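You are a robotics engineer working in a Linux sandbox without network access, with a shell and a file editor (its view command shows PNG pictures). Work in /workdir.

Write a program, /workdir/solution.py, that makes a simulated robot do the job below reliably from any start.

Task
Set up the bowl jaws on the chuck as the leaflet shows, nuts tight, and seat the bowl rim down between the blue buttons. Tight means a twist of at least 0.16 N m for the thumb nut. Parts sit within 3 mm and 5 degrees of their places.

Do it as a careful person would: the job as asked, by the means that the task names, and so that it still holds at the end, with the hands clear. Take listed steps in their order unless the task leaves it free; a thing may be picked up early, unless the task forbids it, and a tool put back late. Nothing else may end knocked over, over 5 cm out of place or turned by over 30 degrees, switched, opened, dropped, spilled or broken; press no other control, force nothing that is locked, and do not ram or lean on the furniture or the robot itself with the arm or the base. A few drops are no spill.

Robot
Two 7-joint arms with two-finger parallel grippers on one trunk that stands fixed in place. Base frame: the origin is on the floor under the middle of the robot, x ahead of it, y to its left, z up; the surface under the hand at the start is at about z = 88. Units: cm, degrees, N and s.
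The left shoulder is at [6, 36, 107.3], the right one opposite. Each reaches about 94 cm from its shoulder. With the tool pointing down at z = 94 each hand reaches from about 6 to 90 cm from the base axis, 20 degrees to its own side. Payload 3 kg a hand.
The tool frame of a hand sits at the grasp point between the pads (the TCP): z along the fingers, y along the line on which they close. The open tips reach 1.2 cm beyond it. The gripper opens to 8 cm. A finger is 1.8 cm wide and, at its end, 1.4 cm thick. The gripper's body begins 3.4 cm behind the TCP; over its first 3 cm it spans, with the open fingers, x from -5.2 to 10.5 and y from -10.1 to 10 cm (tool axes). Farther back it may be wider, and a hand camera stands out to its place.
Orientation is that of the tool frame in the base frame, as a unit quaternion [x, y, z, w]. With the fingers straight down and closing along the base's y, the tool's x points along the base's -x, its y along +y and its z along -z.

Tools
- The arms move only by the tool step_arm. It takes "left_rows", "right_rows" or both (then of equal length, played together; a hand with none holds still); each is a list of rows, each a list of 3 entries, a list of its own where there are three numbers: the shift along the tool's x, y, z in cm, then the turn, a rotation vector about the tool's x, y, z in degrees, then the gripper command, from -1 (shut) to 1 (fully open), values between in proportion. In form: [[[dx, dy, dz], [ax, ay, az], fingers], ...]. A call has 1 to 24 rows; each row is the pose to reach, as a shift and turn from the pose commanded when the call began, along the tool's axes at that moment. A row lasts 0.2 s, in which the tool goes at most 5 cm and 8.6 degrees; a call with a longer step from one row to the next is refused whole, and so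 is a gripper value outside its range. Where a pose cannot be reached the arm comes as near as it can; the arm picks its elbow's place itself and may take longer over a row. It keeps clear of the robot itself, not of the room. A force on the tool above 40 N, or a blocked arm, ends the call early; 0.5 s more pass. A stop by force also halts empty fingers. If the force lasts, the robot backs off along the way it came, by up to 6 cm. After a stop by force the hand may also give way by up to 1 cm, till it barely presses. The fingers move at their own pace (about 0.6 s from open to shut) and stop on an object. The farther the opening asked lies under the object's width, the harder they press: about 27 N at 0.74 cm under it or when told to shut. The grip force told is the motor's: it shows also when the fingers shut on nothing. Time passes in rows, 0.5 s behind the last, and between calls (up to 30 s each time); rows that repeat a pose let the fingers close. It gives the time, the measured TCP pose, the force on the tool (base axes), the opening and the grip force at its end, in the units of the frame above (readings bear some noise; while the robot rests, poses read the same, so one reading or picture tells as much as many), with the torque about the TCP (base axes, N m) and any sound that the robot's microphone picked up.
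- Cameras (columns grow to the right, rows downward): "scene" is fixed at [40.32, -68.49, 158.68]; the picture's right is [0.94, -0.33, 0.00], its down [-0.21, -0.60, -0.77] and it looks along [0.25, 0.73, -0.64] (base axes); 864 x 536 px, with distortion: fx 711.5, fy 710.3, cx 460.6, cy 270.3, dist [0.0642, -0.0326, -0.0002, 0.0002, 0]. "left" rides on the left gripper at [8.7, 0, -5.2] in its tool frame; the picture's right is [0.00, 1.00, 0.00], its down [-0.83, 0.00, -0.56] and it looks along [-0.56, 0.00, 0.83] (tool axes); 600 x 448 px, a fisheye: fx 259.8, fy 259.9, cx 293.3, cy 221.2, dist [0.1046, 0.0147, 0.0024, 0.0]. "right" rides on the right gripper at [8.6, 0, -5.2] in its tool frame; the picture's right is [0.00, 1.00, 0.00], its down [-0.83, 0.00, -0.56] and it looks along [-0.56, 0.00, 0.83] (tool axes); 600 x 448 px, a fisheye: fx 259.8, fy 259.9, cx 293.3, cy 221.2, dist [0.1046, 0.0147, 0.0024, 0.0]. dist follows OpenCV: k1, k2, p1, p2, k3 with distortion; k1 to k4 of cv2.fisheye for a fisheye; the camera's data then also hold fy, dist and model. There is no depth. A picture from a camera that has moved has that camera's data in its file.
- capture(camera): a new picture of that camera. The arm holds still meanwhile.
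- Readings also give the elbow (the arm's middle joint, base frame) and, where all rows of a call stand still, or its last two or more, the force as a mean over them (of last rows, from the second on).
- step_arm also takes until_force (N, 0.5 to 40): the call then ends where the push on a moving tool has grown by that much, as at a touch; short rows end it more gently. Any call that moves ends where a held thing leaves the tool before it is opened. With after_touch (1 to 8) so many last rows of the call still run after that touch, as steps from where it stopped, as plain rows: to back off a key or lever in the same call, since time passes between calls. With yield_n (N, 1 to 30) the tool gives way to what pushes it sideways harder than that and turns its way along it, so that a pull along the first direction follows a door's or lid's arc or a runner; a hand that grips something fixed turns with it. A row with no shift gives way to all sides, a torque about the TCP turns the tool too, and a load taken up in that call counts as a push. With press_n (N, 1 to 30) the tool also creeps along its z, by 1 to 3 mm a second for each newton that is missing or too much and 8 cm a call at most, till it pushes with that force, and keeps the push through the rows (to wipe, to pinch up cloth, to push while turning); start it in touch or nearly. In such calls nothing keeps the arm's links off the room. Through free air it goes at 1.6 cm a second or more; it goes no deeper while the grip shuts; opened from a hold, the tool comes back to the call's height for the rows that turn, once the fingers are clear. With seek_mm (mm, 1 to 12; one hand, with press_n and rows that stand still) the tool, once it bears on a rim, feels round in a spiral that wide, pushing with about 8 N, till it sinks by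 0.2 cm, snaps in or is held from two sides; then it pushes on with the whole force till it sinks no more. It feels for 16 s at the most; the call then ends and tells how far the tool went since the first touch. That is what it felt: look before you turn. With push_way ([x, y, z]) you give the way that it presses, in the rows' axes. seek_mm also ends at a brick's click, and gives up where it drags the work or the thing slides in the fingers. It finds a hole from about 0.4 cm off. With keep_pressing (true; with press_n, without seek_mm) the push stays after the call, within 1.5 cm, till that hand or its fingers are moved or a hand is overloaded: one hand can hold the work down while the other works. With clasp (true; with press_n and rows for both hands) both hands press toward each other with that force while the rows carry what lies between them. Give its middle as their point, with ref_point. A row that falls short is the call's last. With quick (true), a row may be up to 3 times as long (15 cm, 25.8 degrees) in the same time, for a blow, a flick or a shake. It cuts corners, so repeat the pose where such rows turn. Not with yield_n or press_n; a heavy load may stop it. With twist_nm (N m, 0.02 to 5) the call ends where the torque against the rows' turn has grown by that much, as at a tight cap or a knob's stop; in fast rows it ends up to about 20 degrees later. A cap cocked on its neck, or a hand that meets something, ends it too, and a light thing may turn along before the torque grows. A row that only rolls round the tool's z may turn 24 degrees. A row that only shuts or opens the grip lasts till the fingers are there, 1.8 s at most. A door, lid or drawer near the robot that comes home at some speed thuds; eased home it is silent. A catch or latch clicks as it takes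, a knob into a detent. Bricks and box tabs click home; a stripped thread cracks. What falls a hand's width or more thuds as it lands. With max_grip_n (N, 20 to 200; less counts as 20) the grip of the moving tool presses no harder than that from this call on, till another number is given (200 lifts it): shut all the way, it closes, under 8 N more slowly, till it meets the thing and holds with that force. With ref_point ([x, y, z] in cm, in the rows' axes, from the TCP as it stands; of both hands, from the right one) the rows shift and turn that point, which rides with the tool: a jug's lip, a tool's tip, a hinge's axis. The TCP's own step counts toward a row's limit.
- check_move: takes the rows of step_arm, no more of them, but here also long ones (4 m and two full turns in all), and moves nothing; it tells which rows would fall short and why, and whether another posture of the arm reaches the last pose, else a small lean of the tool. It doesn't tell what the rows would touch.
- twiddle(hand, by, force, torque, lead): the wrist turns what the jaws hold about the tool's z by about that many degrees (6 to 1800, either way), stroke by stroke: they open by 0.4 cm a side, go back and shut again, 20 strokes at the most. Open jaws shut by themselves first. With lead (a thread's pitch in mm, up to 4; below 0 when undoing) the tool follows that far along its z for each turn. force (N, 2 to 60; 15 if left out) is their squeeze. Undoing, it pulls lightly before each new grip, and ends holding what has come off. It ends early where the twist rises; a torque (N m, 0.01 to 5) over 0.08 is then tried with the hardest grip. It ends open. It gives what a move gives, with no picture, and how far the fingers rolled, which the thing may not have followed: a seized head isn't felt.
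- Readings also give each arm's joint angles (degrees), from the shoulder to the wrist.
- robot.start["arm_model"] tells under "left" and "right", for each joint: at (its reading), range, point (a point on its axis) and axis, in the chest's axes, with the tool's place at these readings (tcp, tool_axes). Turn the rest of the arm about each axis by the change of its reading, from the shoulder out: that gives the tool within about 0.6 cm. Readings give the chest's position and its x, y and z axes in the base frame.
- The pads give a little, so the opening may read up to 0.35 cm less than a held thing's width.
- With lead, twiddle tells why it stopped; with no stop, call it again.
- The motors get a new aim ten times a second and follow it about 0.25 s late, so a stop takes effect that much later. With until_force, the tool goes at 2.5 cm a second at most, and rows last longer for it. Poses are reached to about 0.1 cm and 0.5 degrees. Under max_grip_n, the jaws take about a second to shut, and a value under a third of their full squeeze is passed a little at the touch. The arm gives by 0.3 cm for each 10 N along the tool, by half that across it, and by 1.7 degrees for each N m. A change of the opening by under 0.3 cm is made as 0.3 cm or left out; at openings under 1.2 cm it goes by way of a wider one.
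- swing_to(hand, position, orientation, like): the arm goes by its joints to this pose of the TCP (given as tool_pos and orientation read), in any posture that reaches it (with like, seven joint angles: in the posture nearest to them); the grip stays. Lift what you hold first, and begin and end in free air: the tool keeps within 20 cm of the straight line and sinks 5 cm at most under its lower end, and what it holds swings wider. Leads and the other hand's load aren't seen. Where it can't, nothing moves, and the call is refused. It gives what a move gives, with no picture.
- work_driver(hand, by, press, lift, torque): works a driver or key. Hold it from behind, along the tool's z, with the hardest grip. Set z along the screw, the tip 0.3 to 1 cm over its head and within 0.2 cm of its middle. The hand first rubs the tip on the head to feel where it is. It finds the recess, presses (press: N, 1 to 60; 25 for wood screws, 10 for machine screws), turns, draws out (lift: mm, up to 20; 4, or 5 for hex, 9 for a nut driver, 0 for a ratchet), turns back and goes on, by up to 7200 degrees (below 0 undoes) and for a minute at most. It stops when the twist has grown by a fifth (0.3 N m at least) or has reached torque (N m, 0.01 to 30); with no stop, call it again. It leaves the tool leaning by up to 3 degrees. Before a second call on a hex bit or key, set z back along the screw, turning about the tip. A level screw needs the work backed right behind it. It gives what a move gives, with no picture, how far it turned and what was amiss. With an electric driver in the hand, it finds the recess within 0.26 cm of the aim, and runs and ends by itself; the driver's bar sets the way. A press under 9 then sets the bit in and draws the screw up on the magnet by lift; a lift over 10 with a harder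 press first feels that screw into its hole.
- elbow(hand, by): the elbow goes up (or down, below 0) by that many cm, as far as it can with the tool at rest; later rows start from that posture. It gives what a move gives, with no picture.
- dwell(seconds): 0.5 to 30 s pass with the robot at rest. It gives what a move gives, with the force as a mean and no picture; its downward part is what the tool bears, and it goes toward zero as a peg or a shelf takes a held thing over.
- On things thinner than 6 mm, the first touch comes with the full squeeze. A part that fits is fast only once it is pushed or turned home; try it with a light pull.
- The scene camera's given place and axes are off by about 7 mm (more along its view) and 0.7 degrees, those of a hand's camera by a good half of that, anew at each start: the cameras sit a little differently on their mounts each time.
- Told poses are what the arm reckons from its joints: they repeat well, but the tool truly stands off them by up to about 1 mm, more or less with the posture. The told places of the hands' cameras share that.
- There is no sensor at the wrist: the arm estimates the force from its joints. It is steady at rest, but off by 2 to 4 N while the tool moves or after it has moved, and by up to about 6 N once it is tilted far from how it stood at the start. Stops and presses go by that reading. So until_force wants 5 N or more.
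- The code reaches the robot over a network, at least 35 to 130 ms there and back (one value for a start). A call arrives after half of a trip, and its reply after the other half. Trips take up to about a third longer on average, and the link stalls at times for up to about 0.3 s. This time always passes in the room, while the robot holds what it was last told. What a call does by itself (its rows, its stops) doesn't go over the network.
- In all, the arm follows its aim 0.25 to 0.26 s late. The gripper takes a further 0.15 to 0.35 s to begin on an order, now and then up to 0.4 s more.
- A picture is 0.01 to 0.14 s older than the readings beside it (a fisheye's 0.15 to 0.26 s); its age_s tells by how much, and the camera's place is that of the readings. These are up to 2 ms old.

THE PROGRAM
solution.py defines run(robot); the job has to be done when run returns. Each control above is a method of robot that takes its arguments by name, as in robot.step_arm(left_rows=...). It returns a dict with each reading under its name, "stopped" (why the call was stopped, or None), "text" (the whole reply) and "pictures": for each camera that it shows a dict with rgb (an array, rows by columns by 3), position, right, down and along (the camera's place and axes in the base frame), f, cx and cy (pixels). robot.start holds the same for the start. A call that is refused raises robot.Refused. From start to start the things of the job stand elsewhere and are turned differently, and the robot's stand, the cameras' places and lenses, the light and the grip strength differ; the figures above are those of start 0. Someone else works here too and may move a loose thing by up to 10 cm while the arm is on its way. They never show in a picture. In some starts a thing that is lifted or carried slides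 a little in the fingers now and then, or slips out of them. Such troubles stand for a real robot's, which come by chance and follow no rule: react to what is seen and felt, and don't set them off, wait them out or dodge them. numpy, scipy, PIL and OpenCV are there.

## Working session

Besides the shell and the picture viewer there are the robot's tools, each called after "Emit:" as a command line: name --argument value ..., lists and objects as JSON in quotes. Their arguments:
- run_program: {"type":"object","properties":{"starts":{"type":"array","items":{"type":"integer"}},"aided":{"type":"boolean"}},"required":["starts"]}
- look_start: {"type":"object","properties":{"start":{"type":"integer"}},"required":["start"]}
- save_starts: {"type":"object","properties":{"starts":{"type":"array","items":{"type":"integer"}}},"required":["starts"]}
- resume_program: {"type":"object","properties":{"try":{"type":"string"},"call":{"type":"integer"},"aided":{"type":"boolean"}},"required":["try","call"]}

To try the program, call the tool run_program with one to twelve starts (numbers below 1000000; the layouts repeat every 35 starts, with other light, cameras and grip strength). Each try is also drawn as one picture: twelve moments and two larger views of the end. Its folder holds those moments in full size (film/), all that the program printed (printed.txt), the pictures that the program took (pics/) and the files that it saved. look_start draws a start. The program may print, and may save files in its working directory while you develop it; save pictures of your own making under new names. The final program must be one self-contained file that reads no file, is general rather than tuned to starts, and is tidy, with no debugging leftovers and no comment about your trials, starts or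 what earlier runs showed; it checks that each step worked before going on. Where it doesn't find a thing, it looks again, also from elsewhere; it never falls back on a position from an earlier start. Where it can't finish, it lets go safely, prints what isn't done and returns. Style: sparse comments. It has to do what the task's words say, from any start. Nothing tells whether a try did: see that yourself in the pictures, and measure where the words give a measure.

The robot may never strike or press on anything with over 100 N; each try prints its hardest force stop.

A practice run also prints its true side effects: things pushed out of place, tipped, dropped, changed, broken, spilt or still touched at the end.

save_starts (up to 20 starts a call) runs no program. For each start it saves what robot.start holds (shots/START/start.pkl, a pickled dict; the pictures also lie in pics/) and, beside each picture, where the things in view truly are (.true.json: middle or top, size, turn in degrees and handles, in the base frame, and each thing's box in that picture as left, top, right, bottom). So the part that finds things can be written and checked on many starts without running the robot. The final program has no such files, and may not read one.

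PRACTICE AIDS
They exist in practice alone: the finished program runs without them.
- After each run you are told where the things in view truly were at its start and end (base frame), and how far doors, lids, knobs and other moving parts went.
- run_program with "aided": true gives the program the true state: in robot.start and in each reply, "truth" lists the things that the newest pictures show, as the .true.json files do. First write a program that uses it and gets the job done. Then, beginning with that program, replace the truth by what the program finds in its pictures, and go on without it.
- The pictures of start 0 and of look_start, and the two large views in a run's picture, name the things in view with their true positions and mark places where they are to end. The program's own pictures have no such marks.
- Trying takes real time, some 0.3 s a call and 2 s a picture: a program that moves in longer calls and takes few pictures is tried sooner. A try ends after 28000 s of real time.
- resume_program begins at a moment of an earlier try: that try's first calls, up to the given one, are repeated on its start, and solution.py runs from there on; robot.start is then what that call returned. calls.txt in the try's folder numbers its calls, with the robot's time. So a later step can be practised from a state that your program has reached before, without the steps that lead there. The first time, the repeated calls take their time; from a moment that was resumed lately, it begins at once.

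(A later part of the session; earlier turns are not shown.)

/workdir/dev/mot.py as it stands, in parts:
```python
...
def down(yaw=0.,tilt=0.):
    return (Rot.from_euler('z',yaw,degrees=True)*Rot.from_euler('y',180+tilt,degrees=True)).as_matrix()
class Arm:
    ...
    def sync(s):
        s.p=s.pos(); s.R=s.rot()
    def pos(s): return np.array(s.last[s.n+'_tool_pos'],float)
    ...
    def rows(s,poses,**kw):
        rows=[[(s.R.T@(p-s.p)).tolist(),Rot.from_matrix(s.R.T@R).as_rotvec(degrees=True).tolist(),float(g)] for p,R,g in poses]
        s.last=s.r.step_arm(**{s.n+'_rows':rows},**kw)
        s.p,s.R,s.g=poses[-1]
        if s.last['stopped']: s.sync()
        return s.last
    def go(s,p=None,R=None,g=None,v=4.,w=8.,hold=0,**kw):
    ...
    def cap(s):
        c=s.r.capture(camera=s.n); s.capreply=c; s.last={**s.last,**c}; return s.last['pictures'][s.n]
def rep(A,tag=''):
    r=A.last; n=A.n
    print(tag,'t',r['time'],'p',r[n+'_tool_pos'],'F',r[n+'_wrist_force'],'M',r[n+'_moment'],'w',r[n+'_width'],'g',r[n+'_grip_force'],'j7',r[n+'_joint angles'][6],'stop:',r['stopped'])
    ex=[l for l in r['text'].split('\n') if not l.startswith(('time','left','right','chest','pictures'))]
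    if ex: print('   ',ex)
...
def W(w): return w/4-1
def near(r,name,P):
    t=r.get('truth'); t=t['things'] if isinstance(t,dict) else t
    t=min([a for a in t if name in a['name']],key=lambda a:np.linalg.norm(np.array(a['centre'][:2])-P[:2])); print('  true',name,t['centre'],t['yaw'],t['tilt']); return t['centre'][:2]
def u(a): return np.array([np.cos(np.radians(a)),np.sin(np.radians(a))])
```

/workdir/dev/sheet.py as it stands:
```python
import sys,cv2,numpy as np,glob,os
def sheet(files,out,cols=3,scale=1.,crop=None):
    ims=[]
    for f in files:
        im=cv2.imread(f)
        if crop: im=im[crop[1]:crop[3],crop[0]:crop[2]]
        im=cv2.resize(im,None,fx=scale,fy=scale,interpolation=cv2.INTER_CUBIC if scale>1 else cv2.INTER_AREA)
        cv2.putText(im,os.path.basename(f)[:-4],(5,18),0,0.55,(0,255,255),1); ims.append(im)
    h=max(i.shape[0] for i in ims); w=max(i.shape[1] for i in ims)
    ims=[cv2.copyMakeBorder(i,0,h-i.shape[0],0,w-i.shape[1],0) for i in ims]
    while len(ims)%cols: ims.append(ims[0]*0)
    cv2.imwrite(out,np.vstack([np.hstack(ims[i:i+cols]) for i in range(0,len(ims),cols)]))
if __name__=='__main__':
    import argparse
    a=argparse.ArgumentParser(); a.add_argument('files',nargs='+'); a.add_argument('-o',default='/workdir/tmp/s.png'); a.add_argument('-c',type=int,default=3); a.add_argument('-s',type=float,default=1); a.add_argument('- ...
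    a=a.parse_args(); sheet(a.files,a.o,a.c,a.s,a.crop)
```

Emit:
resume_program --try "runs/010_start0" --call 50 --aided true

```text
start 0: the program ran to its end; ended at 76 s after 21 calls; force stops 2, the hardest at 45 N; side effects: bj jaw2 is still touched; picture: runs/011_start0/film.png
truly, at the start (base frame, cm): flat jaw middle [63.1, 45.2, 89.0], turned -90.0 degrees; flat jaw middle [63.0, 29.7, 89.0], turned -79.0 degrees; flat jaw middle [81.3, 43.7, 89.0], turned 93.0 degrees; flat jaw middle [82.1, 31.4, 89.0], turned -90.0 degrees; jaw button middle [56.0, -3.9, 90.0], turned 178.0 degrees; jaw button middle [55.9, -8.7, 90.0], turned 178.0 degrees; jaw button middle [55.7, -13.5, 90.0], turned 178.0 degrees; jaw button middle [55.6, -18.3, 90.0], turned 178.0 degrees; jaw button middle [60.8, -4.1, 90.0], turned 178.0 degrees; jaw button middle [60.7, -8.9, 90.0], turned 178.0 degrees; jaw button middle [60.5, -13.7, 90.0], turned 178.0 degrees; jaw button middle [60.4, -18.5, 90.0], turned 178.0 degrees; upturned cherry bowl middle [75.4, -10.3, 91.6], turned -176.0 degrees; thumb nut middle [62.1, -25.6, 88.6], turned -104.0 degrees; thumb nut middle [73.3, -30.3, 88.6], turned 177.0 degrees; thumb nut middle [78.6, -25.6, 88.6], turned 158.0 degrees
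truly, at the end (base frame, cm): flat jaw middle [63.1, 45.2, 89.0], turned -90.0 degrees; flat jaw middle [76.9, 9.9, 97.9], turned 0.0 degrees; flat jaw middle [81.3, 43.7, 89.0], turned 93.0 degrees; flat jaw middle [82.1, 31.4, 89.0], turned -90.0 degrees; jaw button middle [56.0, -3.9, 90.0], turned 178.0 degrees; jaw button middle [55.9, -8.7, 90.0], turned 178.0 degrees; jaw button middle [55.7, -13.5, 90.0], turned 178.0 degrees; jaw button middle [55.6, -18.3, 90.0], turned 178.0 degrees; jaw button middle [60.8, -4.1, 90.0], turned 178.0 degrees; jaw button middle [60.7, -8.9, 90.0], turned 178.0 degrees; jaw button middle [60.5, -13.7, 90.0], turned 178.0 degrees; jaw button middle [60.4, -18.5, 90.0], turned 178.0 degrees; upturned cherry bowl middle [75.4, -10.3, 91.6], turned -176.0 degrees; thumb nut middle [88.1, 26.2, 89.0], turned 169.0 degrees; thumb nut middle [73.3, -30.3, 88.6], turned 177.0 degrees; thumb nut middle [78.6, -25.6, 88.6], turned 158.0 degrees
ght_wrist_force: [0.2, 3.1, -2.3]
right_moment: [-0.35, 0.06, -0.14]
right_width: 3.5
right_grip_force: 0.0
right_joint angles: [7.4, -10.5, -0.4, 126.1, -0.1, 64.4, 7.1]
right_elbow: [8.42, -35.81, 139.92]
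left joints allow a turn about the tool's z of: [240.0, -100.0]
chest position: [0.01, -0.01, 107.28]
chest axes: [[1.0, -0.0001, -0.0001], [0.0001, 1.0, 0.0], [0.0001, 0.0, 1.0]] None
  true nut [88.1, 26.2, 89.0] 169.0 90
nut t 60.5 p [86.01, 25.83, 90.52] F [0.6, 0.7, 0.3] M [-0.1, -0.04, 0.07] w 0.0 g 20.1 j7 7.4 stop: None
  true nut [88.1, 26.2, 89.0] 169.0 90
 t 63.0 p [82.57, 22.58, 93.95] F [1.6, 1.2, 1.9] M [-0.16, 0.02, 0.25] w 0.0 g 0.0 j7 13.2 stop: stopped in row 4 (left hand): the force on the tool passed its limit at 43 N (the readings are from after the stop); the commanded pose is now the measured one
    ['stops so far: 1, the hardest at 43 N', 'stopped in row 4 (left hand): the force on the tool passed its limit at 43 N (the readings are from after the stop); the commanded pose is now the measured one']
  true nut [88.1, 26.2, 89.0] 169.0 90
press t 67.4 p [80.1, 18.74, 97.06] F [3.9, 2.0, 4.6] M [-0.11, -0.09, 0.25] w 0.0 g 0.0 j7 17.8 stop: None
    ['stops so far: 2, the hardest at 45 N']
  true nut [88.1, 26.2, 89.0] 169.0 90
tw t 69.5 p [80.22, 18.81, 96.96] F [-0.2, 1.1, 1.1] M [-0.21, -0.2, 0.32] w 0.0 g 0.0 j7 17.7 stop: the jaws are shut, and hold nothing
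    ['stops so far: 2, the hardest at 45 N', 'fingers rolled: 0.0', 'strokes: 0', 'stopped: the jaws are shut, and hold nothing']
  true nut [88.1, 26.2, 89.0] 169.0 90
tw t 71.6 p [80.22, 18.81, 96.96] F [-0.2, 1.2, 1.1] M [-0.21, -0.19, 0.32] w 0.0 g 0.1 j7 17.7 stop: the jaws are shut, and hold nothing
    ['stops so far: 2, the hardest at 45 N', 'fingers rolled: 0.0', 'strokes: 0', 'stopped: the jaws are shut, and hold nothing']
  true nut [88.1, 26.2, 89.0] 169.0 90
tw t 73.7 p [80.22, 18.81, 96.96] F [-0.2, 1.2, 1.1] M [-0.21, -0.19, 0.32] w 0.0 g 0.1 j7 17.7 stop: the jaws are shut, and hold nothing
    ['stops so far: 2, the hardest at 45 N', 'fingers rolled: 0.0', 'strokes: 0', 'stopped: the jaws are shut, and hold nothing']
  true nut [88.1, 26.2, 89.0] 169.0 90
tw t 75.8 p [80.22, 18.81, 96.96] F [-0.2, 1.2, 1.1] M [-0.21, -0.19, 0.32] w 0.0 g 0.1 j7 17.7 stop: the jaws are shut, and hold nothing
    ['stops so far: 2, the hardest at 45 N', 'fingers rolled: 0.0', 'strokes: 0', 'stopped: the jaws are shut, and hold nothing']
  true nut [88.1, 26.2, 89.0] 169.0 90
```

```bash
cd /workdir; cat > solution.py <<'E'
import sys; sys.path.insert(0,'/workdir/dev')
from mot import *
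def run(robot):
    L=Arm(robot,'left')
    L.R=down(0); L.g=-1
    C=np.array([70.569,9.954])
    Q=C+4.3*u(0)
    for k in range(3):
        P=L.pos()[:2]
        L.go([*P,104],v=1.5,hold=1); rep(L,'lift')
        if L.last['left_width']>1: L.go([*Q,104],v=1.5,hold=1); rep(L,'carry')
        if L.last['left_width']>1: break
        L.go([62,22,108],g=W(4)); robot.dwell(seconds=3); L.cap(); P=near(L.last,'nut',P)
        if P[0]>66 or P[1]<15: return
        L.go([*P,104]); L.go([*P,89.45],v=2,hold=1); L.go(g=-1)
    L.cap(); L.go([*Q,102.4],hold=1); L.cap(); near(L.last,'nut',Q)
    L.rows([(L.p,L.R,-1)]*10,press_n=5); rep(L,'press'); L.sync(); L.cap(); near(L.last,'nut',Q)
    for i in range(4):
        L.last=robot.twiddle(hand='left',by=720,force=15,torque=0.2,lead=1.0); rep(L,'tw'); L.cap(); near(L.last,'nut',Q)
E
```

```text
(no output)
```

Emit:
resume_program --try "runs/010_start0" --call 47 --aided true

```text
start 0: the program ran to its end; ended at 254 s after 15 calls; force stops 0; side effects: none; picture: runs/012_start0/film.png
truly, at the start (base frame, cm): flat jaw middle [63.1, 45.2, 89.0], turned -90.0 degrees; flat jaw middle [63.0, 29.7, 89.0], turned -79.0 degrees; flat jaw middle [81.3, 43.7, 89.0], turned 93.0 degrees; flat jaw middle [82.1, 31.4, 89.0], turned -90.0 degrees; jaw button middle [56.0, -3.9, 90.0], turned 178.0 degrees; jaw button middle [55.9, -8.7, 90.0], turned 178.0 degrees; jaw button middle [55.7, -13.5, 90.0], turned 178.0 degrees; jaw button middle [55.6, -18.3, 90.0], turned 178.0 degrees; jaw button middle [60.8, -4.1, 90.0], turned 178.0 degrees; jaw button middle [60.7, -8.9, 90.0], turned 178.0 degrees; jaw button middle [60.5, -13.7, 90.0], turned 178.0 degrees; jaw button middle [60.4, -18.5, 90.0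], turned 178.0 degrees; upturned cherry bowl middle [75.4, -10.3, 91.6], turned -176.0 degrees; thumb nut middle [62.1, -25.6, 88.6], turned -104.0 degrees; thumb nut middle [73.3, -30.3, 88.6], turned 177.0 degrees; thumb nut middle [78.6, -25.6, 88.6], turned 158.0 degrees
truly, at the end (base frame, cm): flat jaw middle [63.1, 45.2, 89.0], turned -90.0 degrees; flat jaw middle [76.9, 9.8, 97.9], turned -2.0 degrees; flat jaw middle [81.3, 43.7, 89.0], turned 93.0 degrees; flat jaw middle [82.1, 31.4, 89.0], turned -90.0 degrees; jaw button middle [56.0, -3.9, 90.0], turned 178.0 degrees; jaw button middle [55.9, -8.7, 90.0], turned 178.0 degrees; jaw button middle [55.7, -13.5, 90.0], turned 178.0 degrees; jaw button middle [55.6, -18.3, 90.0], turned 178.0 degrees; jaw button middle [60.8, -4.1, 90.0], turned 178.0 degrees; jaw button middle [60.7, -8.9, 90.0], turned 178.0 degrees; jaw button middle [60.5, -13.7, 90.0], turned 178.0 degrees; jaw button middle [60.4, -18.5, 90.0], turned 178.0 degrees; upturned cherry bowl middle [75.4, -10.3, 91.6], turned -176.0 degrees; thumb nut middle [74.9, 10.0, 99.6], turned -108.0 degrees; thumb nut middle [73.3, -30.3, 88.6], turned 177.0 degrees; thumb nut middle [78.6, -25.6, 88.6], turned 158.0 degrees
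lift t 52.3 p [57.11, 18.95, 103.98] F [-0.4, 0.7, -0.2] M [-0.14, -0.05, -0.09] w 2.12 g 26.9 j7 18.4 stop: None
carry t 55.8 p [74.79, 9.98, 103.93] F [-0.1, 1.6, -0.3] M [-0.2, -0.09, 0.03] w 2.12 g 27.2 j7 22.3 stop: None
  true nut [74.7, 10.0, 101.6] -88.0 0
press t 59.4 p [74.87, 9.98, 101.58] F [2.0, 0.6, 4.7] M [-0.19, -0.1, 0.02] w 2.12 g 26.8 j7 22.4 stop: None
  true nut [74.8, 10.0, 100.7] -88.0 0
tw t 99.6 p [74.96, 9.97, 100.87] F [0.2, 0.7, 1.4] M [0.04, -0.23, -0.07] w 3.42 g 0.0 j7 -149.4 stop: None
    ['fingers rolled: 720.0', 'strokes: 5']
  true nut [74.9, 10.0, 100.0] -87.0 0
tw t 148.2 p [74.97, 9.98, 100.57] F [0.6, 1.3, 0.5] M [-0.11, 0.1, 0.01] w 3.42 g 0.0 j7 -149.7 stop: None
    ['fingers rolled: 720.0', 'strokes: 5']
  true nut [74.9, 10.0, 99.8] -82.0 0
tw t 197.2 p [74.91, 9.96, 100.23] F [-0.5, 1.6, 0.0] M [-0.03, -0.02, 0.02] w 3.4 g 0.2 j7 -150.0 stop: None
    ['fingers rolled: 720.0', 'strokes: 5']
  true nut [74.9, 10.0, 99.6] -68.0 0
tw t 253.7 p [74.11, 10.13, 100.06] F [0.7, 1.7, 0.5] M [-0.04, 0.11, -0.05] w 7.83 g 0.1 j7 102.0 stop: the twist at the wrist rose to the torque asked for
    ['fingers rolled: 45.0', 'strokes: 3', 'stopped: the twist at the wrist rose to the torque asked for']
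  true nut [74.9, 10.0, 99.6] -108.0 0
```

```bash
cd /workdir; tail -16 runs/012_start0/calls.txt | awk '{printf "%s | ", $0} END{print ""}'; cat > solution.py <<'E'
import sys,time; sys.path.insert(0,'/workdir/dev')
from mot import *
def run(robot):
    L=Arm(robot,'left')
    L.R=down(0); L.g=-1
    Q=np.array([74.87,9.954])
    t0=time.time()
    def turn(deg,dz,**kw):
        n=int(np.ceil(abs(deg)/20)); p0,R0=L.p.copy(),L.R.copy()
        rows=[[[0,0,dz*k/n],[0,0,deg*k/n],L.g] for k in range(1,n+1)]
        L.last=robot.step_arm(left_rows=rows+[rows[-1]],**kw); L.p=p0-[0,0,dz]; L.R=R0@Rot.from_euler('z',deg,degrees=True).as_matrix()
    for i in range(3):
        turn(60,0,press_n=4); rep(L,'start'); L.p=L.pos(); L.cap(); near(L.last,'nut',Q)
    z=L.pos()[2]+.2
    for k in range(14):
        L.go(g=W(3.2)); L.p[:2]=L.p[:2]; 
        turn(-180,0); L.go([*Q,max(z-.05*k,100.45)]); L.go(g=-1); turn(180,.05,twist_nm=.15); rep(L,'stroke'); L.cap(); near(L.last,'nut',Q)
        if L.last['stopped']: break
    print('real',time.time()-t0)
E
```

```text
47 49.5 s step_arm | 48 52.3 s step_arm | 49 55.8 s step_arm | 50 55.9 s capture | 51 56.8 s step_arm | 52 56.9 s capture | 53 59.4 s step_arm | 54 59.5 s capture | 55 99.6 s twiddle | 56 99.7 s capture | 57 148.2 s twiddle | 58 148.3 s capture | 59 197.2 s twiddle | 60 197.3 s capture | 61 253.7 s twiddle | 62 253.7 s capture | 
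```

Emit:
resume_program --try "runs/012_start0" --call 53 --aided true

```text
start 0: the program ran to its end; ended at 174 s after 90 calls; force stops 0; side effects: bj nut1 is still touched; picture: runs/013_start0/film.png
truly, at the start (base frame, cm): flat jaw middle [63.1, 45.2, 89.0], turned -90.0 degrees; flat jaw middle [63.0, 29.7, 89.0], turned -79.0 degrees; flat jaw middle [81.3, 43.7, 89.0], turned 93.0 degrees; flat jaw middle [82.1, 31.4, 89.0], turned -90.0 degrees; jaw button middle [56.0, -3.9, 90.0], turned 178.0 degrees; jaw button middle [55.9, -8.7, 90.0], turned 178.0 degrees; jaw button middle [55.7, -13.5, 90.0], turned 178.0 degrees; jaw button middle [55.6, -18.3, 90.0], turned 178.0 degrees; jaw button middle [60.8, -4.1, 90.0], turned 178.0 degrees; jaw button middle [60.7, -8.9, 90.0], turned 178.0 degrees; jaw button middle [60.5, -13.7, 90.0], turned 178.0 degrees; jaw button middle [60.4, -18.5, 90.0], turned 178.0 degrees; upturned cherry bowl middle [75.4, -10.3, 91.6], turned -176.0 degrees; thumb nut middle [62.1, -25.6, 88.6], turned -104.0 degrees; thumb nut middle [73.3, -30.3, 88.6], turned 177.0 degrees; thumb nut middle [78.6, -25.6, 88.6], turned 158.0 degrees
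truly, at the end (base frame, cm): flat jaw middle [63.1, 45.2, 89.0], turned -90.0 degrees; flat jaw middle [76.9, 10.0, 97.9], turned 0.0 degrees; flat jaw middle [81.3, 43.7, 89.0], turned 93.0 degrees; flat jaw middle [82.1, 31.4, 89.0], turned -90.0 degrees; jaw button middle [56.0, -3.9, 90.0], turned 178.0 degrees; jaw button middle [55.9, -8.7, 90.0], turned 178.0 degrees; jaw button middle [55.7, -13.5, 90.0], turned 178.0 degrees; jaw button middle [55.6, -18.3, 90.0], turned 178.0 degrees; jaw button middle [60.8, -4.1, 90.0], turned 178.0 degrees; jaw button middle [60.7, -8.9, 90.0], turned 178.0 degrees; jaw button middle [60.5, -13.7, 90.0], turned 178.0 degrees; jaw button middle [60.4, -18.5, 90.0], turned 178.0 degrees; upturned cherry bowl middle [75.4, -10.3, 91.6], turned -176.0 degrees; thumb nut middle [74.9, 10.0, 99.5], turned -32.0 degrees; thumb nut middle [73.3, -30.3, 88.6], turned 177.0 degrees; thumb nut middle [78.6, -25.6, 88.6], turned 158.0 degrees
0.19, 0.08] w 2.0 g 27.4 j7 5.2 stop: stopped in row 3 (left hand): the torque grew by the amount asked; the commanded pose is now the measured one
    ['stopped in row 3 (left hand): the torque grew by the amount asked; the commanded pose is now the measured one']
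  true nut [74.9, 10.0, 99.9] -86.0 0
stroke t 105.7 p [75.06, 10.27, 100.74] F [1.4, 0.1, 0.3] M [0.0, -0.12, 0.0] w 2.0 g 26.9 j7 66.0 stop: stopped in row 4 (left hand): the torque grew by the amount asked; the commanded pose is now the measured one
    ['stopped in row 4 (left hand): the torque grew by the amount asked; the commanded pose is now the measured one']
  true nut [74.9, 10.0, 99.9] -132.0 0
stroke t 113.0 p [75.01, 9.7, 100.7] F [5.4, -9.5, 1.7] M [0.08, 0.09, -0.09] w 2.0 g 26.9 j7 -60.9 stop: None
  true nut [74.9, 10.0, 99.8] 58.0 0
stroke t 121.5 p [75.07, 9.63, 100.71] F [7.2, -11.9, 0.7] M [-0.19, -0.11, 0.2] w 2.0 g 27.1 j7 -61.3 stop: None
  true nut [74.9, 10.0, 99.8] -122.0 0
stroke t 129.7 p [75.1, 9.98, 100.66] F [-0.4, -0.2, 0.8] M [-0.1, -0.07, 0.16] w 2.0 g 27.0 j7 32.0 stop: stopped in row 5 (left hand): the torque grew by the amount asked; the commanded pose is now the measured one
    ['stopped in row 5 (left hand): the torque grew by the amount asked; the commanded pose is now the measured one']
  true nut [74.9, 10.0, 99.8] 151.0 0
stroke t 135.0 p [74.92, 9.82, 100.64] F [-0.3, -0.4, 0.5] M [0.05, -0.14, 0.19] w 2.0 g 26.9 j7 108.7 stop: stopped in row 2 (left hand): the torque grew by the amount asked; the commanded pose is now the measured one
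    ['stopped in row 2 (left hand): the torque grew by the amount asked; the commanded pose is now the measured one']
  true nut [74.9, 10.0, 99.8] 139.0 0
stroke t 141.4 p [74.94, 9.79, 100.59] F [0.3, 0.8, 0.1] M [-0.04, -0.02, -0.03] w 2.0 g 27.2 j7 -60.9 stop: None
  true nut [74.9, 10.0, 99.7] -31.0 0
stroke t 149.6 p [74.89, 9.86, 100.55] F [0.9, -0.6, 0.7] M [0.21, -0.06, 0.0] w 2.0 g 26.9 j7 -61.4 stop: None
  true nut [74.9, 10.0, 99.7] 149.0 0
stroke t 157.6 p [74.93, 9.82, 100.46] F [-0.8, 1.9, 0.6] M [-0.12, -0.1, -0.07] w 2.0 g 27.4 j7 -61.6 stop: None
  true nut [74.9, 10.0, 99.6] -32.0 0
stroke t 165.7 p [74.93, 9.82, 100.42] F [0.6, 0.8, 0.9] M [-0.07, -0.03, -0.1] w 2.0 g 27.0 j7 -61.2 stop: None
  true nut [74.9, 10.0, 99.6] 148.0 0
stroke t 173.7 p [74.93, 9.8, 100.39] F [0.8, 1.3, 0.8] M [-0.3, 0.07, 0.0] w 2.0 g 26.4 j7 -61.2 stop: None
  true nut [74.9, 10.0, 99.5] -32.0 0
real 93.17110657691956
```

```bash
cd /workdir; head -14 runs/013_start0/printed.txt | cut -c1-150; tail -2 runs/013_start0/calls.txt; cat > solution.py <<'E'
import sys,time; sys.path.insert(0,'/workdir/dev')
from mot import *
def run(robot):
    L=Arm(robot,'left')
    L.g=-1
    Q=np.array([74.9,9.9])
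    def turn(deg,dz,w=20,hold=1,**kw):
        n=int(np.ceil(abs(deg)/w)); p0,R0=L.p.copy(),L.R.copy()
        rows=[[[0,0,dz*k/n],[0,0,deg*k/n],L.g] for k in range(1,n+1)]
        L.last=robot.step_arm(left_rows=rows+[rows[-1]]*hold,**kw); L.p=p0-[0,0,dz]; L.R=R0@Rot.from_euler('z',deg,degrees=True).as_matrix()
    L.go(g=W(3.2)); turn(-160,0); L.go([*Q,100.4],down(80)); L.go(g=-1)
    for k in range(15):
        turn(20,0,w=10,hold=2); r=L.last; L.cap(); t=[a for a in L.last['truth'] if 'nut' in a['name'] and a['centre'][2]>95][0]
        print(k,r['left_moment'][2],r['left_joint angles'][6],r['left_width'],t['centre'],t['yaw'],r['stopped'],[l for l in r['text'].split('\n') if 'sound' in l or 'hear' in l])
E
```

```text
start t 60.9 p [74.93, 10.05, 100.96] F [3.8, 2.2, 1.1] M [-0.12, -0.08, 0.1] w 1.98 g 26.9 j7 -34.9 stop: None
  true nut [74.9, 10.0, 100.1] -129.0 0
start t 62.4 p [75.0, 10.04, 100.95] F [3.2, 1.4, 3.1] M [-0.16, -0.23, 0.02] w 1.98 g 26.8 j7 -91.9 stop: None
  true nut [74.9, 10.0, 100.1] 171.0 0
start t 63.9 p [75.02, 9.96, 100.91] F [7.4, 1.2, 2.3] M [-0.18, -0.08, -0.1] w 1.98 g 26.1 j7 -148.8 stop: None
  true nut [74.9, 10.0, 100.1] 112.0 0
stroke t 72.3 p [75.26, 9.96, 100.82] F [18.9, -2.9, -0.3] M [0.01, -0.34, -0.03] w 2.0 g 26.8 j7 -148.8 stop: None
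  true nut [74.9, 10.0, 100.0] -68.0 0
stroke t 81.4 p [75.23, 9.99, 100.75] F [19.5, -3.5, 0.4] M [-0.11, -0.24, 0.07] w 2.0 g 27.4 j7 -149.2 stop: None
  true nut [74.9, 10.0, 100.0] 112.0 0
stroke t 90.4 p [75.25, 9.99, 100.69] F [19.5, -2.6, 0.0] M [-0.06, -0.04, -0.16] w 2.0 g 27.2 j7 -149.5 stop: None
  true nut [74.9, 10.0, 99.9] -68.0 0
stroke t 97.9 p [74.66, 10.06, 100.73] F [0.9, 2.6, 1.4] M [-0.01, -0.19, 0.08] w 2.0 g 27.4 j7 5.2 stop: stopped in row 3 (left hand): the torque gre
    ['stopped in row 3 (left hand): the torque grew by the amount asked; the commanded pose is now the measured one']
142 173.7 s step_arm
143 173.8 s capture
```

Emit:
resume_program --try "runs/013_start0" --call 143 --aided true

```text
start 0: the program ran to its end; ended at 201 s after 34 calls; force stops 0; side effects: bj nut1 is still touched; bj jaw2 is still touched; picture: runs/014_start0/film.png
truly, at the start (base frame, cm): flat jaw middle [63.1, 45.2, 89.0], turned -90.0 degrees; flat jaw middle [63.0, 29.7, 89.0], turned -79.0 degrees; flat jaw middle [81.3, 43.7, 89.0], turned 93.0 degrees; flat jaw middle [82.1, 31.4, 89.0], turned -90.0 degrees; jaw button middle [56.0, -3.9, 90.0], turned 178.0 degrees; jaw button middle [55.9, -8.7, 90.0], turned 178.0 degrees; jaw button middle [55.7, -13.5, 90.0], turned 178.0 degrees; jaw button middle [55.6, -18.3, 90.0], turned 178.0 degrees; jaw button middle [60.8, -4.1, 90.0], turned 178.0 degrees; jaw button middle [60.7, -8.9, 90.0], turned 178.0 degrees; jaw button middle [60.5, -13.7, 90.0], turned 178.0 degrees; jaw button middle [60.4, -18.5, 90.0], turned 178.0 degrees; upturned cherry bowl middle [75.4, -10.3, 91.6], turned -176.0 degrees; thumb nut middle [62.1, -25.6, 88.6], turned -104.0 degrees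; thumb nut middle [73.3, -30.3, 88.6], turned 177.0 degrees; thumb nut middle [78.6, -25.6, 88.6], turned 158.0 degrees
truly, at the end (base frame, cm): flat jaw middle [63.1, 45.2, 89.0], turned -90.0 degrees; flat jaw middle [76.9, 10.0, 97.9], turned 0.0 degrees; flat jaw middle [81.3, 43.7, 89.0], turned 93.0 degrees; flat jaw middle [82.1, 31.4, 89.0], turned -90.0 degrees; jaw button middle [56.0, -3.9, 90.0], turned 178.0 degrees; jaw button middle [55.9, -8.7, 90.0], turned 178.0 degrees; jaw button middle [55.7, -13.5, 90.0], turned 178.0 degrees; jaw button middle [55.6, -18.3, 90.0], turned 178.0 degrees; jaw button middle [60.8, -4.1, 90.0], turned 178.0 degrees; jaw button middle [60.7, -8.9, 90.0], turned 178.0 degrees; jaw button middle [60.5, -13.7, 90.0], turned 178.0 degrees; jaw button middle [60.4, -18.5, 90.0], turned 178.0 degrees; upturned cherry bowl middle [75.4, -10.3, 91.6], turned -176.0 degrees; thumb nut middle [74.9, 10.0, 99.5], turned -142.0 degrees; thumb nut middle [73.3, -30.3, 88.6], turned 177.0 degrees; thumb nut middle [78.6, -25.6, 88.6], turned 158.0 degrees
0 0.1 53.1 2.0 [74.9, 10.0, 99.5] -52.0 None []
1 0.19 32.9 2.0 [74.9, 10.0, 99.5] -72.0 None []
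2 -0.05 12.9 2.0 [74.9, 10.0, 99.5] -92.0 None []
3 0.1 -7.0 2.0 [74.9, 10.0, 99.5] -112.0 None []
4 0.21 -26.6 2.0 [74.9, 10.0, 99.5] -131.0 None []
5 0.12 -47.3 2.1 [74.9, 10.0, 99.5] -137.0 None []
6 0.01 -67.0 2.08 [74.9, 10.0, 99.5] -137.0 None []
7 0.16 -86.7 2.08 [74.9, 10.0, 99.5] -137.0 None []
8 -0.09 -107.0 2.1 [74.9, 10.0, 99.5] -138.0 None []
9 0.27 -126.6 2.02 [74.9, 10.0, 99.5] -138.0 None []
10 0.03 -147.1 2.12 [74.9, 10.0, 99.5] -138.0 None []
11 0.1 -167.1 2.0 [74.9, 10.0, 99.5] -138.0 None []
12 0.1 -186.7 2.12 [74.9, 10.0, 99.5] -138.0 None []
13 -0.09 -207.5 2.02 [74.9, 10.0, 99.5] -138.0 None []
14 0.12 -208.3 2.08 [74.9, 10.0, 99.5] -142.0 None []
```

```bash
cd /workdir; cat > solution.py <<'E'
import sys,time; sys.path.insert(0,'/workdir/dev')
from mot import *
def run(robot):
    L=Arm(robot,'left')
    L.g=-1
    Q=np.array([74.9,9.9])
    L.go(g=W(3.2)); 
    for tq in (.17,.22,.3,.45,.8):
        L.sync(); L.g=W(3.2); L.go([*Q,100.45],down(-20),hold=1); t0=time.time()
        L.last=robot.twiddle(hand='left',by=360,force=30,torque=tq,lead=1.0); rep(L,f'tw {tq} real {time.time()-t0:.1f}'); print({k:v for k,v in L.last.items() if not k.startswith(('left','right','chest','text','truth'))}); L.cap(); near(L.last,'nut',Q)
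    L.sync(); L.g=W(3.2); L.go([*Q,105])
E
```

```text
(no output)
```

Emit:
resume_program --try "runs/013_start0" --call 143 --aided true

```text
start 0: the program ran to its end; ended at 288 s after 17 calls; force stops 0; side effects: none; picture: runs/015_start0/film.png
truly, at the start (base frame, cm): flat jaw middle [63.1, 45.2, 89.0], turned -90.0 degrees; flat jaw middle [63.0, 29.7, 89.0], turned -79.0 degrees; flat jaw middle [81.3, 43.7, 89.0], turned 93.0 degrees; flat jaw middle [82.1, 31.4, 89.0], turned -90.0 degrees; jaw button middle [56.0, -3.9, 90.0], turned 178.0 degrees; jaw button middle [55.9, -8.7, 90.0], turned 178.0 degrees; jaw button middle [55.7, -13.5, 90.0], turned 178.0 degrees; jaw button middle [55.6, -18.3, 90.0], turned 178.0 degrees; jaw button middle [60.8, -4.1, 90.0], turned 178.0 degrees; jaw button middle [60.7, -8.9, 90.0], turned 178.0 degrees; jaw button middle [60.5, -13.7, 90.0], turned 178.0 degrees; jaw button middle [60.4, -18.5, 90.0], turned 178.0 degrees; upturned cherry bowl middle [75.4, -10.3, 91.6], turned -176.0 degrees; thumb nut middle [62.1, -25.6, 88.6], turned -104.0 degrees; thumb nut middle [73.3, -30.3, 88.6], turned 177.0 degrees; thumb nut middle [78.6, -25.6, 88.6], turned 158.0 degrees
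truly, at the end (base frame, cm): flat jaw middle [63.1, 45.2, 89.0], turned -90.0 degrees; flat jaw middle [76.9, 10.0, 97.9], turned 0.0 degrees; flat jaw middle [81.3, 43.7, 89.0], turned 93.0 degrees; flat jaw middle [82.1, 31.4, 89.0], turned -90.0 degrees; jaw button middle [56.0, -3.9, 90.0], turned 178.0 degrees; jaw button middle [55.9, -8.7, 90.0], turned 178.0 degrees; jaw button middle [55.7, -13.5, 90.0], turned 178.0 degrees; jaw button middle [55.6, -18.3, 90.0], turned 178.0 degrees; jaw button middle [60.8, -4.1, 90.0], turned 178.0 degrees; jaw button middle [60.7, -8.9, 90.0], turned 178.0 degrees; jaw button middle [60.5, -13.7, 90.0], turned 178.0 degrees; jaw button middle [60.4, -18.5, 90.0], turned 178.0 degrees; upturned cherry bowl middle [75.4, -10.3, 91.6], turned -176.0 degrees; thumb nut middle [74.9, 10.0, 99.5], turned -139.0 degrees; thumb nut middle [73.3, -30.3, 88.6], turned 177.0 degrees; thumb nut middle [78.6, -25.6, 88.6], turned 158.0 degrees
tw 0.17 real 11.0 t 191.7 p [74.95, 9.81, 100.44] F [-0.4, 0.8, 1.2] M [-0.08, 0.01, 0.05] w 3.3 g 0.1 j7 -67.8 stop: the twist at the wrist rose to the torque asked for
    ['fingers rolled: 96.0', 'strokes: 3', 'stopped: the twist at the wrist rose to the torque asked for']
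{'stopped': 'the twist at the wrist rose to the torque asked for', 'time': 191.7, 'fingers rolled': 96.0, 'strokes': 3, 'pictures': {}}
  true nut [74.9, 10.0, 99.5] -130.0 0
tw 0.22 real 8.6 t 205.8 p [74.91, 9.84, 100.43] F [-1.7, 1.1, 0.8] M [-0.09, -0.07, -0.05] w 3.2 g 0.1 j7 -30.9 stop: the twist at the wrist rose to the torque asked for
    ['fingers rolled: 1.0', 'strokes: 2', 'stopped: the twist at the wrist rose to the torque asked for']
{'stopped': 'the twist at the wrist rose to the torque asked for', 'time': 205.8, 'fingers rolled': 1.0, 'strokes': 2, 'pictures': {}}
  true nut [74.9, 10.0, 99.5] -137.0 0
tw 0.3 real 8.0 t 218.6 p [74.91, 9.85, 100.43] F [-0.7, 2.6, 1.3] M [0.01, -0.06, 0.13] w 3.2 g 0.1 j7 -31.3 stop: the twist at the wrist rose to the torque asked for
    ['fingers rolled: 2.0', 'strokes: 2', 'stopped: the twist at the wrist rose to the torque asked for']
{'stopped': 'the twist at the wrist rose to the torque asked for', 'time': 218.6, 'fingers rolled': 2.0, 'strokes': 2, 'pictures': {}}
  true nut [74.9, 10.0, 99.5] -137.0 0
tw 0.45 real 24.7 t 258.0 p [74.91, 9.93, 100.4] F [-0.6, 1.1, 0.2] M [-0.14, -0.09, 0.02] w 3.23 g 0.0 j7 -15.2 stop: None
    ['fingers rolled: 360.0', 'strokes: 5']
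{'stopped': None, 'time': 258.0, 'fingers rolled': 360.0, 'strokes': 5, 'pictures': {}}
  true nut [74.9, 10.0, 99.5] -138.0 0
tw 0.8 real 18.7 t 287.3 p [74.98, 9.97, 100.45] F [-1.0, 0.7, 1.0] M [0.03, 0.0, -0.12] w 3.2 g 0.1 j7 -116.8 stop: it turns too hard, or the strokes slip, at about 0.42 N m
    ['fingers rolled: 256.0', 'strokes: 4', 'stopped: it turns too hard, or the strokes slip, at about 0.42 N m']
{'stopped': 'it turns too hard, or the strokes slip, at about 0.42 N m', 'time': 287.3, 'fingers rolled': 256.0, 'strokes': 4, 'pictures': {}}
  true nut [74.9, 10.0, 99.5] -139.0 0
```

```bash
cd /workdir; tail -1 runs/015_start0/calls.txt; cat > solution.py <<'E'
import sys,time; sys.path.insert(0,'/workdir/dev')
from mot import *
def run(robot):
    L=Arm(robot,'left'); R=Arm(robot,'right')
    C=np.array([70.56,9.954])
    L.go([60,10,108],down(0),g=W(3))
    def job(P,hole,off,yaw,tilt,seek):
        Rm=down(yaw,tilt); z=Rm[:,2]
        def T(p): return np.array(p)-.5*z
        zc=89.5+.3+.7*np.cos(np.radians(tilt))+.9*abs(np.sin(np.radians(tilt)))
        L.go([*L.p[:2],106]); L.go(R=down(yaw/2,0)); L.go(T([*P,104]),Rm,g=W(3)); L.go(T([*P,95]),hold=1); L.cap(); P=near(L.last,'button',P)
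        L.go(T([*P,zc]),v=1.5,hold=1); L.cap(); L.go(g=-1); rep(L,'grip'); L.go(T([*P,zc+1.5]),v=.5); rep(L,'pull'); L.go(T([*P,103]),v=2); L.cap()
        H=hole+off; dz=97.7-89.5
        r=L.go(T([*H,103]),v=2); rep(L,'carry'); assert r['left_width']>1
        L.go(T([*H,zc+dz+1.2]),v=2,hold=1); L.cap(); near(L.last,'button',H)
        way=(Rm.T@[0,0,-1]).tolist()
        if seek: L.rows([(L.p,L.R,-1)]*3,press_n=10,seek_mm=4,push_way=way)
        else: L.rows([(L.p,L.R,-1)]*10,press_n=10,push_way=way)
        rep(L,'press'); print('   dz',L.pos()[2]-T([*H,zc+dz])[2]); L.cap(); near(L.last,'button',H); L.sync()
        L.go(g=W(3)); L.go(L.p+[0,0,4],v=2); L.cap(); near(L.last,'button',H)
    job([56,-3.9],C+8.6*u(22.5),np.array([0,0]),-45,0,False)
    job([55.9,-8.7],C+8.6*u(-22.5),np.array([.15,0]),0,0,False)
    job([60.8,-4.1],C+10.4*u(22.5),np.array([0.2,.2]),-160,-35,True)
    L.go([*L.p[:2],110]); L.go([60,40,112],down(-80)); 
    P=[75.4,-10.3]
    R.go([*P,108],down(0),g=1); R.go([*P,100],hold=1); R.cap(); P=near(R.last,'bowl',P); R.go([*P,95.55],v=1.5,hold=1); R.cap(); R.go(g=-1); rep(R,'bowl'); R.go([*P,100],v=1.5,hold=2); rep(R,'bowl up'); R.cap(); near(R.last,'bowl',P)
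E
```

```text
160 288.3 s step_arm
```

Emit:
resume_program --try "runs/015_start0" --call 160 --aided true

```text
start 0: the program crashed; ended at 348 s after 51 calls; force stops 6, the hardest at 65 N; side effects: none; picture: runs/016_start0/film.png
truly, at the start (base frame, cm): flat jaw middle [63.1, 45.2, 89.0], turned -90.0 degrees; flat jaw middle [63.0, 29.7, 89.0], turned -79.0 degrees; flat jaw middle [81.3, 43.7, 89.0], turned 93.0 degrees; flat jaw middle [82.1, 31.4, 89.0], turned -90.0 degrees; jaw button middle [56.0, -3.9, 90.0], turned 178.0 degrees; jaw button middle [55.9, -8.7, 90.0], turned 178.0 degrees; jaw button middle [55.7, -13.5, 90.0], turned 178.0 degrees; jaw button middle [55.6, -18.3, 90.0], turned 178.0 degrees; jaw button middle [60.8, -4.1, 90.0], turned 178.0 degrees; jaw button middle [60.7, -8.9, 90.0], turned 178.0 degrees; jaw button middle [60.5, -13.7, 90.0], turned 178.0 degrees; jaw button middle [60.4, -18.5, 90.0], turned 178.0 degrees; upturned cherry bowl middle [75.4, -10.3, 91.6], turned -176.0 degrees; thumb nut middle [62.1, -25.6, 88.6], turned -104.0 degrees; thumb nut middle [73.3, -30.3, 88.6], turned 177.0 degrees; thumb nut middle [78.6, -25.6, 88.6], turned 158.0 degrees
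truly, at the end (base frame, cm): flat jaw middle [63.1, 45.2, 89.0], turned -90.0 degrees; flat jaw middle [76.9, 10.0, 97.9], turned 0.0 degrees; flat jaw middle [81.3, 43.7, 89.0], turned 93.0 degrees; flat jaw middle [82.1, 31.4, 89.0], turned -90.0 degrees; jaw button middle [77.1, 6.6, 98.6], turned 89.0 degrees; jaw button middle [55.7, -13.5, 90.0], turned 178.0 degrees; jaw button middle [55.6, -18.3, 90.0], turned 178.0 degrees; jaw button middle [60.8, -4.1, 90.0], turned 178.0 degrees; jaw button middle [60.7, -8.9, 90.0], turned 178.0 degrees; jaw button middle [60.5, -13.7, 90.0], turned 178.0 degrees; jaw button middle [60.4, -18.5, 90.0], turned 178.0 degrees; upturned cherry bowl middle [75.4, -10.3, 91.6], turned -176.0 degrees; thumb nut middle [74.9, 10.0, 99.5], turned -139.0 degrees; thumb nut middle [73.3, -30.3, 88.6], turned 177.0 degrees; thumb nut middle [78.6, -25.6, 88.6], turned 158.0 degrees; thumb nut middle [90.1, -22.7, 88.6], turned -178.0 degrees
 F [-1.1, 0.9, 0.1] M [-0.05, -0.18, 0.06] w 1.7 g 27.2 j7 33.8 stop: None
    ['stops so far: 1, the hardest at 40 N']
pull t 323.8 p [55.95, -8.74, 92.58] F [0.1, 1.3, -0.1] M [-0.13, -0.01, -0.04] w 1.7 g 27.5 j7 34.2 stop: None
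    ['stops so far: 1, the hardest at 40 N']
carry t 328.9 p [78.71, 6.49, 103.59] F [-0.9, 1.1, 2.2] M [-0.2, -0.06, 0.0] w 1.7 g 26.8 j7 17.9 stop: None
    ['stops so far: 1, the hardest at 40 N']
  true button [78.8, 6.7, 99.6] 178.0 0
press t 332.7 p [78.74, 6.64, 99.76] F [-2.3, 1.9, 10.2] M [0.04, -0.12, 0.06] w 1.7 g 26.8 j7 16.9 stop: None
    ['stops so far: 1, the hardest at 40 N']
   dz 0.5600000000000023
  true button [78.8, 6.7, 99.0] 178.0 0
  true button [77.1, 6.7, 98.6] -91.0 90
  true button [60.8, -4.1, 90.0] 178.0 0
grip t 343.1 p [72.46, -0.04, 97.34] F [0.6, 0.6, 0.8] M [0.09, 0.06, -0.13] w 0.0 g 20.9 j7 -12.9 stop: None
    ['stops so far: 3, the hardest at 45 N']
pull t 346.0 p [69.12, -1.32, 96.39] F [1.0, -0.4, 0.5] M [0.19, 0.19, 0.01] w 0.0 g 0.0 j7 -15.4 stop: stopped in row 12 (left hand): the force on the tool passed its limit at 42 N (the readings are from after the stop); the commanded pose is now the measured one
    ['stops so far: 4, the hardest at 45 N', 'stopped in row 12 (left hand): the force on the tool passed its limit at 42 N (the readings are from after the stop); the commanded pose is now the measured one']
carry t 348.4 p [70.87, 1.07, 98.14] F [0.5, -2.4, -0.1] M [-0.06, 0.16, -0.01] w 0.0 g 0.0 j7 -19.6 stop: stopped in row 5 (left hand): the force on the tool passed its limit at 65 N (the readings are from after the stop); the commanded pose is now the measured one
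    ['stops so far: 6, the hardest at 65 N', 'stopped in row 5 (left hand): the force on the tool passed its limit at 65 N (the readings are from after the stop); the commanded pose is now the measured one']
Traceback (most recent call last):
  File "solution.py", line 23, in run
    job([60.8,-4.1],C+10.4*u(22.5),np.array([0.2,.2]),-160,-35,True)
    ~~~^^^^^^^^^^^^^^^^^^^^^^^^^^^^^^^^^^^^^^^^^^^^^^^^^^^^^^^^^^^^^
  File "solution.py", line 14, in job
    r=L.go(T([*H,103]),v=2); rep(L,'carry'); assert r['left_width']>1
                                                    ^^^^^^^^^^^^^^^^^
AssertionError
```

```bash
cd /workdir; head -16 runs/016_start0/printed.txt | cut -c1-260; python3 dev/sheet.py $(ls runs/016_start0/pics/*left.png | tail -n +2 | head -12) -c 4 --crop 120 100 480 400 -s 1.25
```

```text
  true button [56.0, -3.9, 90.0] 178.0 0
grip t 301.0 p [55.96, -3.86, 91.08] F [-0.6, 0.9, 0.5] M [-0.05, 0.19, -0.04] w 1.7 g 27.1 j7 -12.4 stop: None
pull t 302.1 p [55.91, -3.83, 92.54] F [0.5, 1.1, 0.3] M [-0.17, 0.08, 0.02] w 1.7 g 27.0 j7 -12.0 stop: None
carry t 307.5 p [78.49, 13.18, 103.52] F [-0.4, 1.2, -0.5] M [-0.18, -0.01, 0.03] w 1.7 g 26.5 j7 -33.0 stop: None
  true button [78.6, 13.2, 99.4] 178.0 0
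press t 311.4 p [78.51, 13.35, 99.28] F [-6.0, 5.1, 9.3] M [-0.1, -0.08, -0.05] w 1.7 g 27.1 j7 -33.4 stop: None
   dz 0.0799999999999983
  true button [78.6, 13.2, 98.2] 178.0 0
  true button [78.6, 13.2, 98.2] 178.0 0
  true button [55.9, -8.7, 90.0] 178.0 0
grip t 322.4 p [55.83, -8.74, 90.79] F [-1.1, 0.9, 0.1] M [-0.05, -0.18, 0.06] w 1.7 g 27.2 j7 33.8 stop: None
    ['stops so far: 1, the hardest at 40 N']
pull t 323.8 p [55.95, -8.74, 92.58] F [0.1, 1.3, -0.1] M [-0.13, -0.01, -0.04] w 1.7 g 27.5 j7 34.2 stop: None
    ['stops so far: 1, the hardest at 40 N']
carry t 328.9 p [78.71, 6.49, 103.59] F [-0.9, 1.1, 2.2] M [-0.2, -0.06, 0.0] w 1.7 g 26.8 j7 17.9 stop: None
    ['stops so far: 1, the hardest at 40 N']
```

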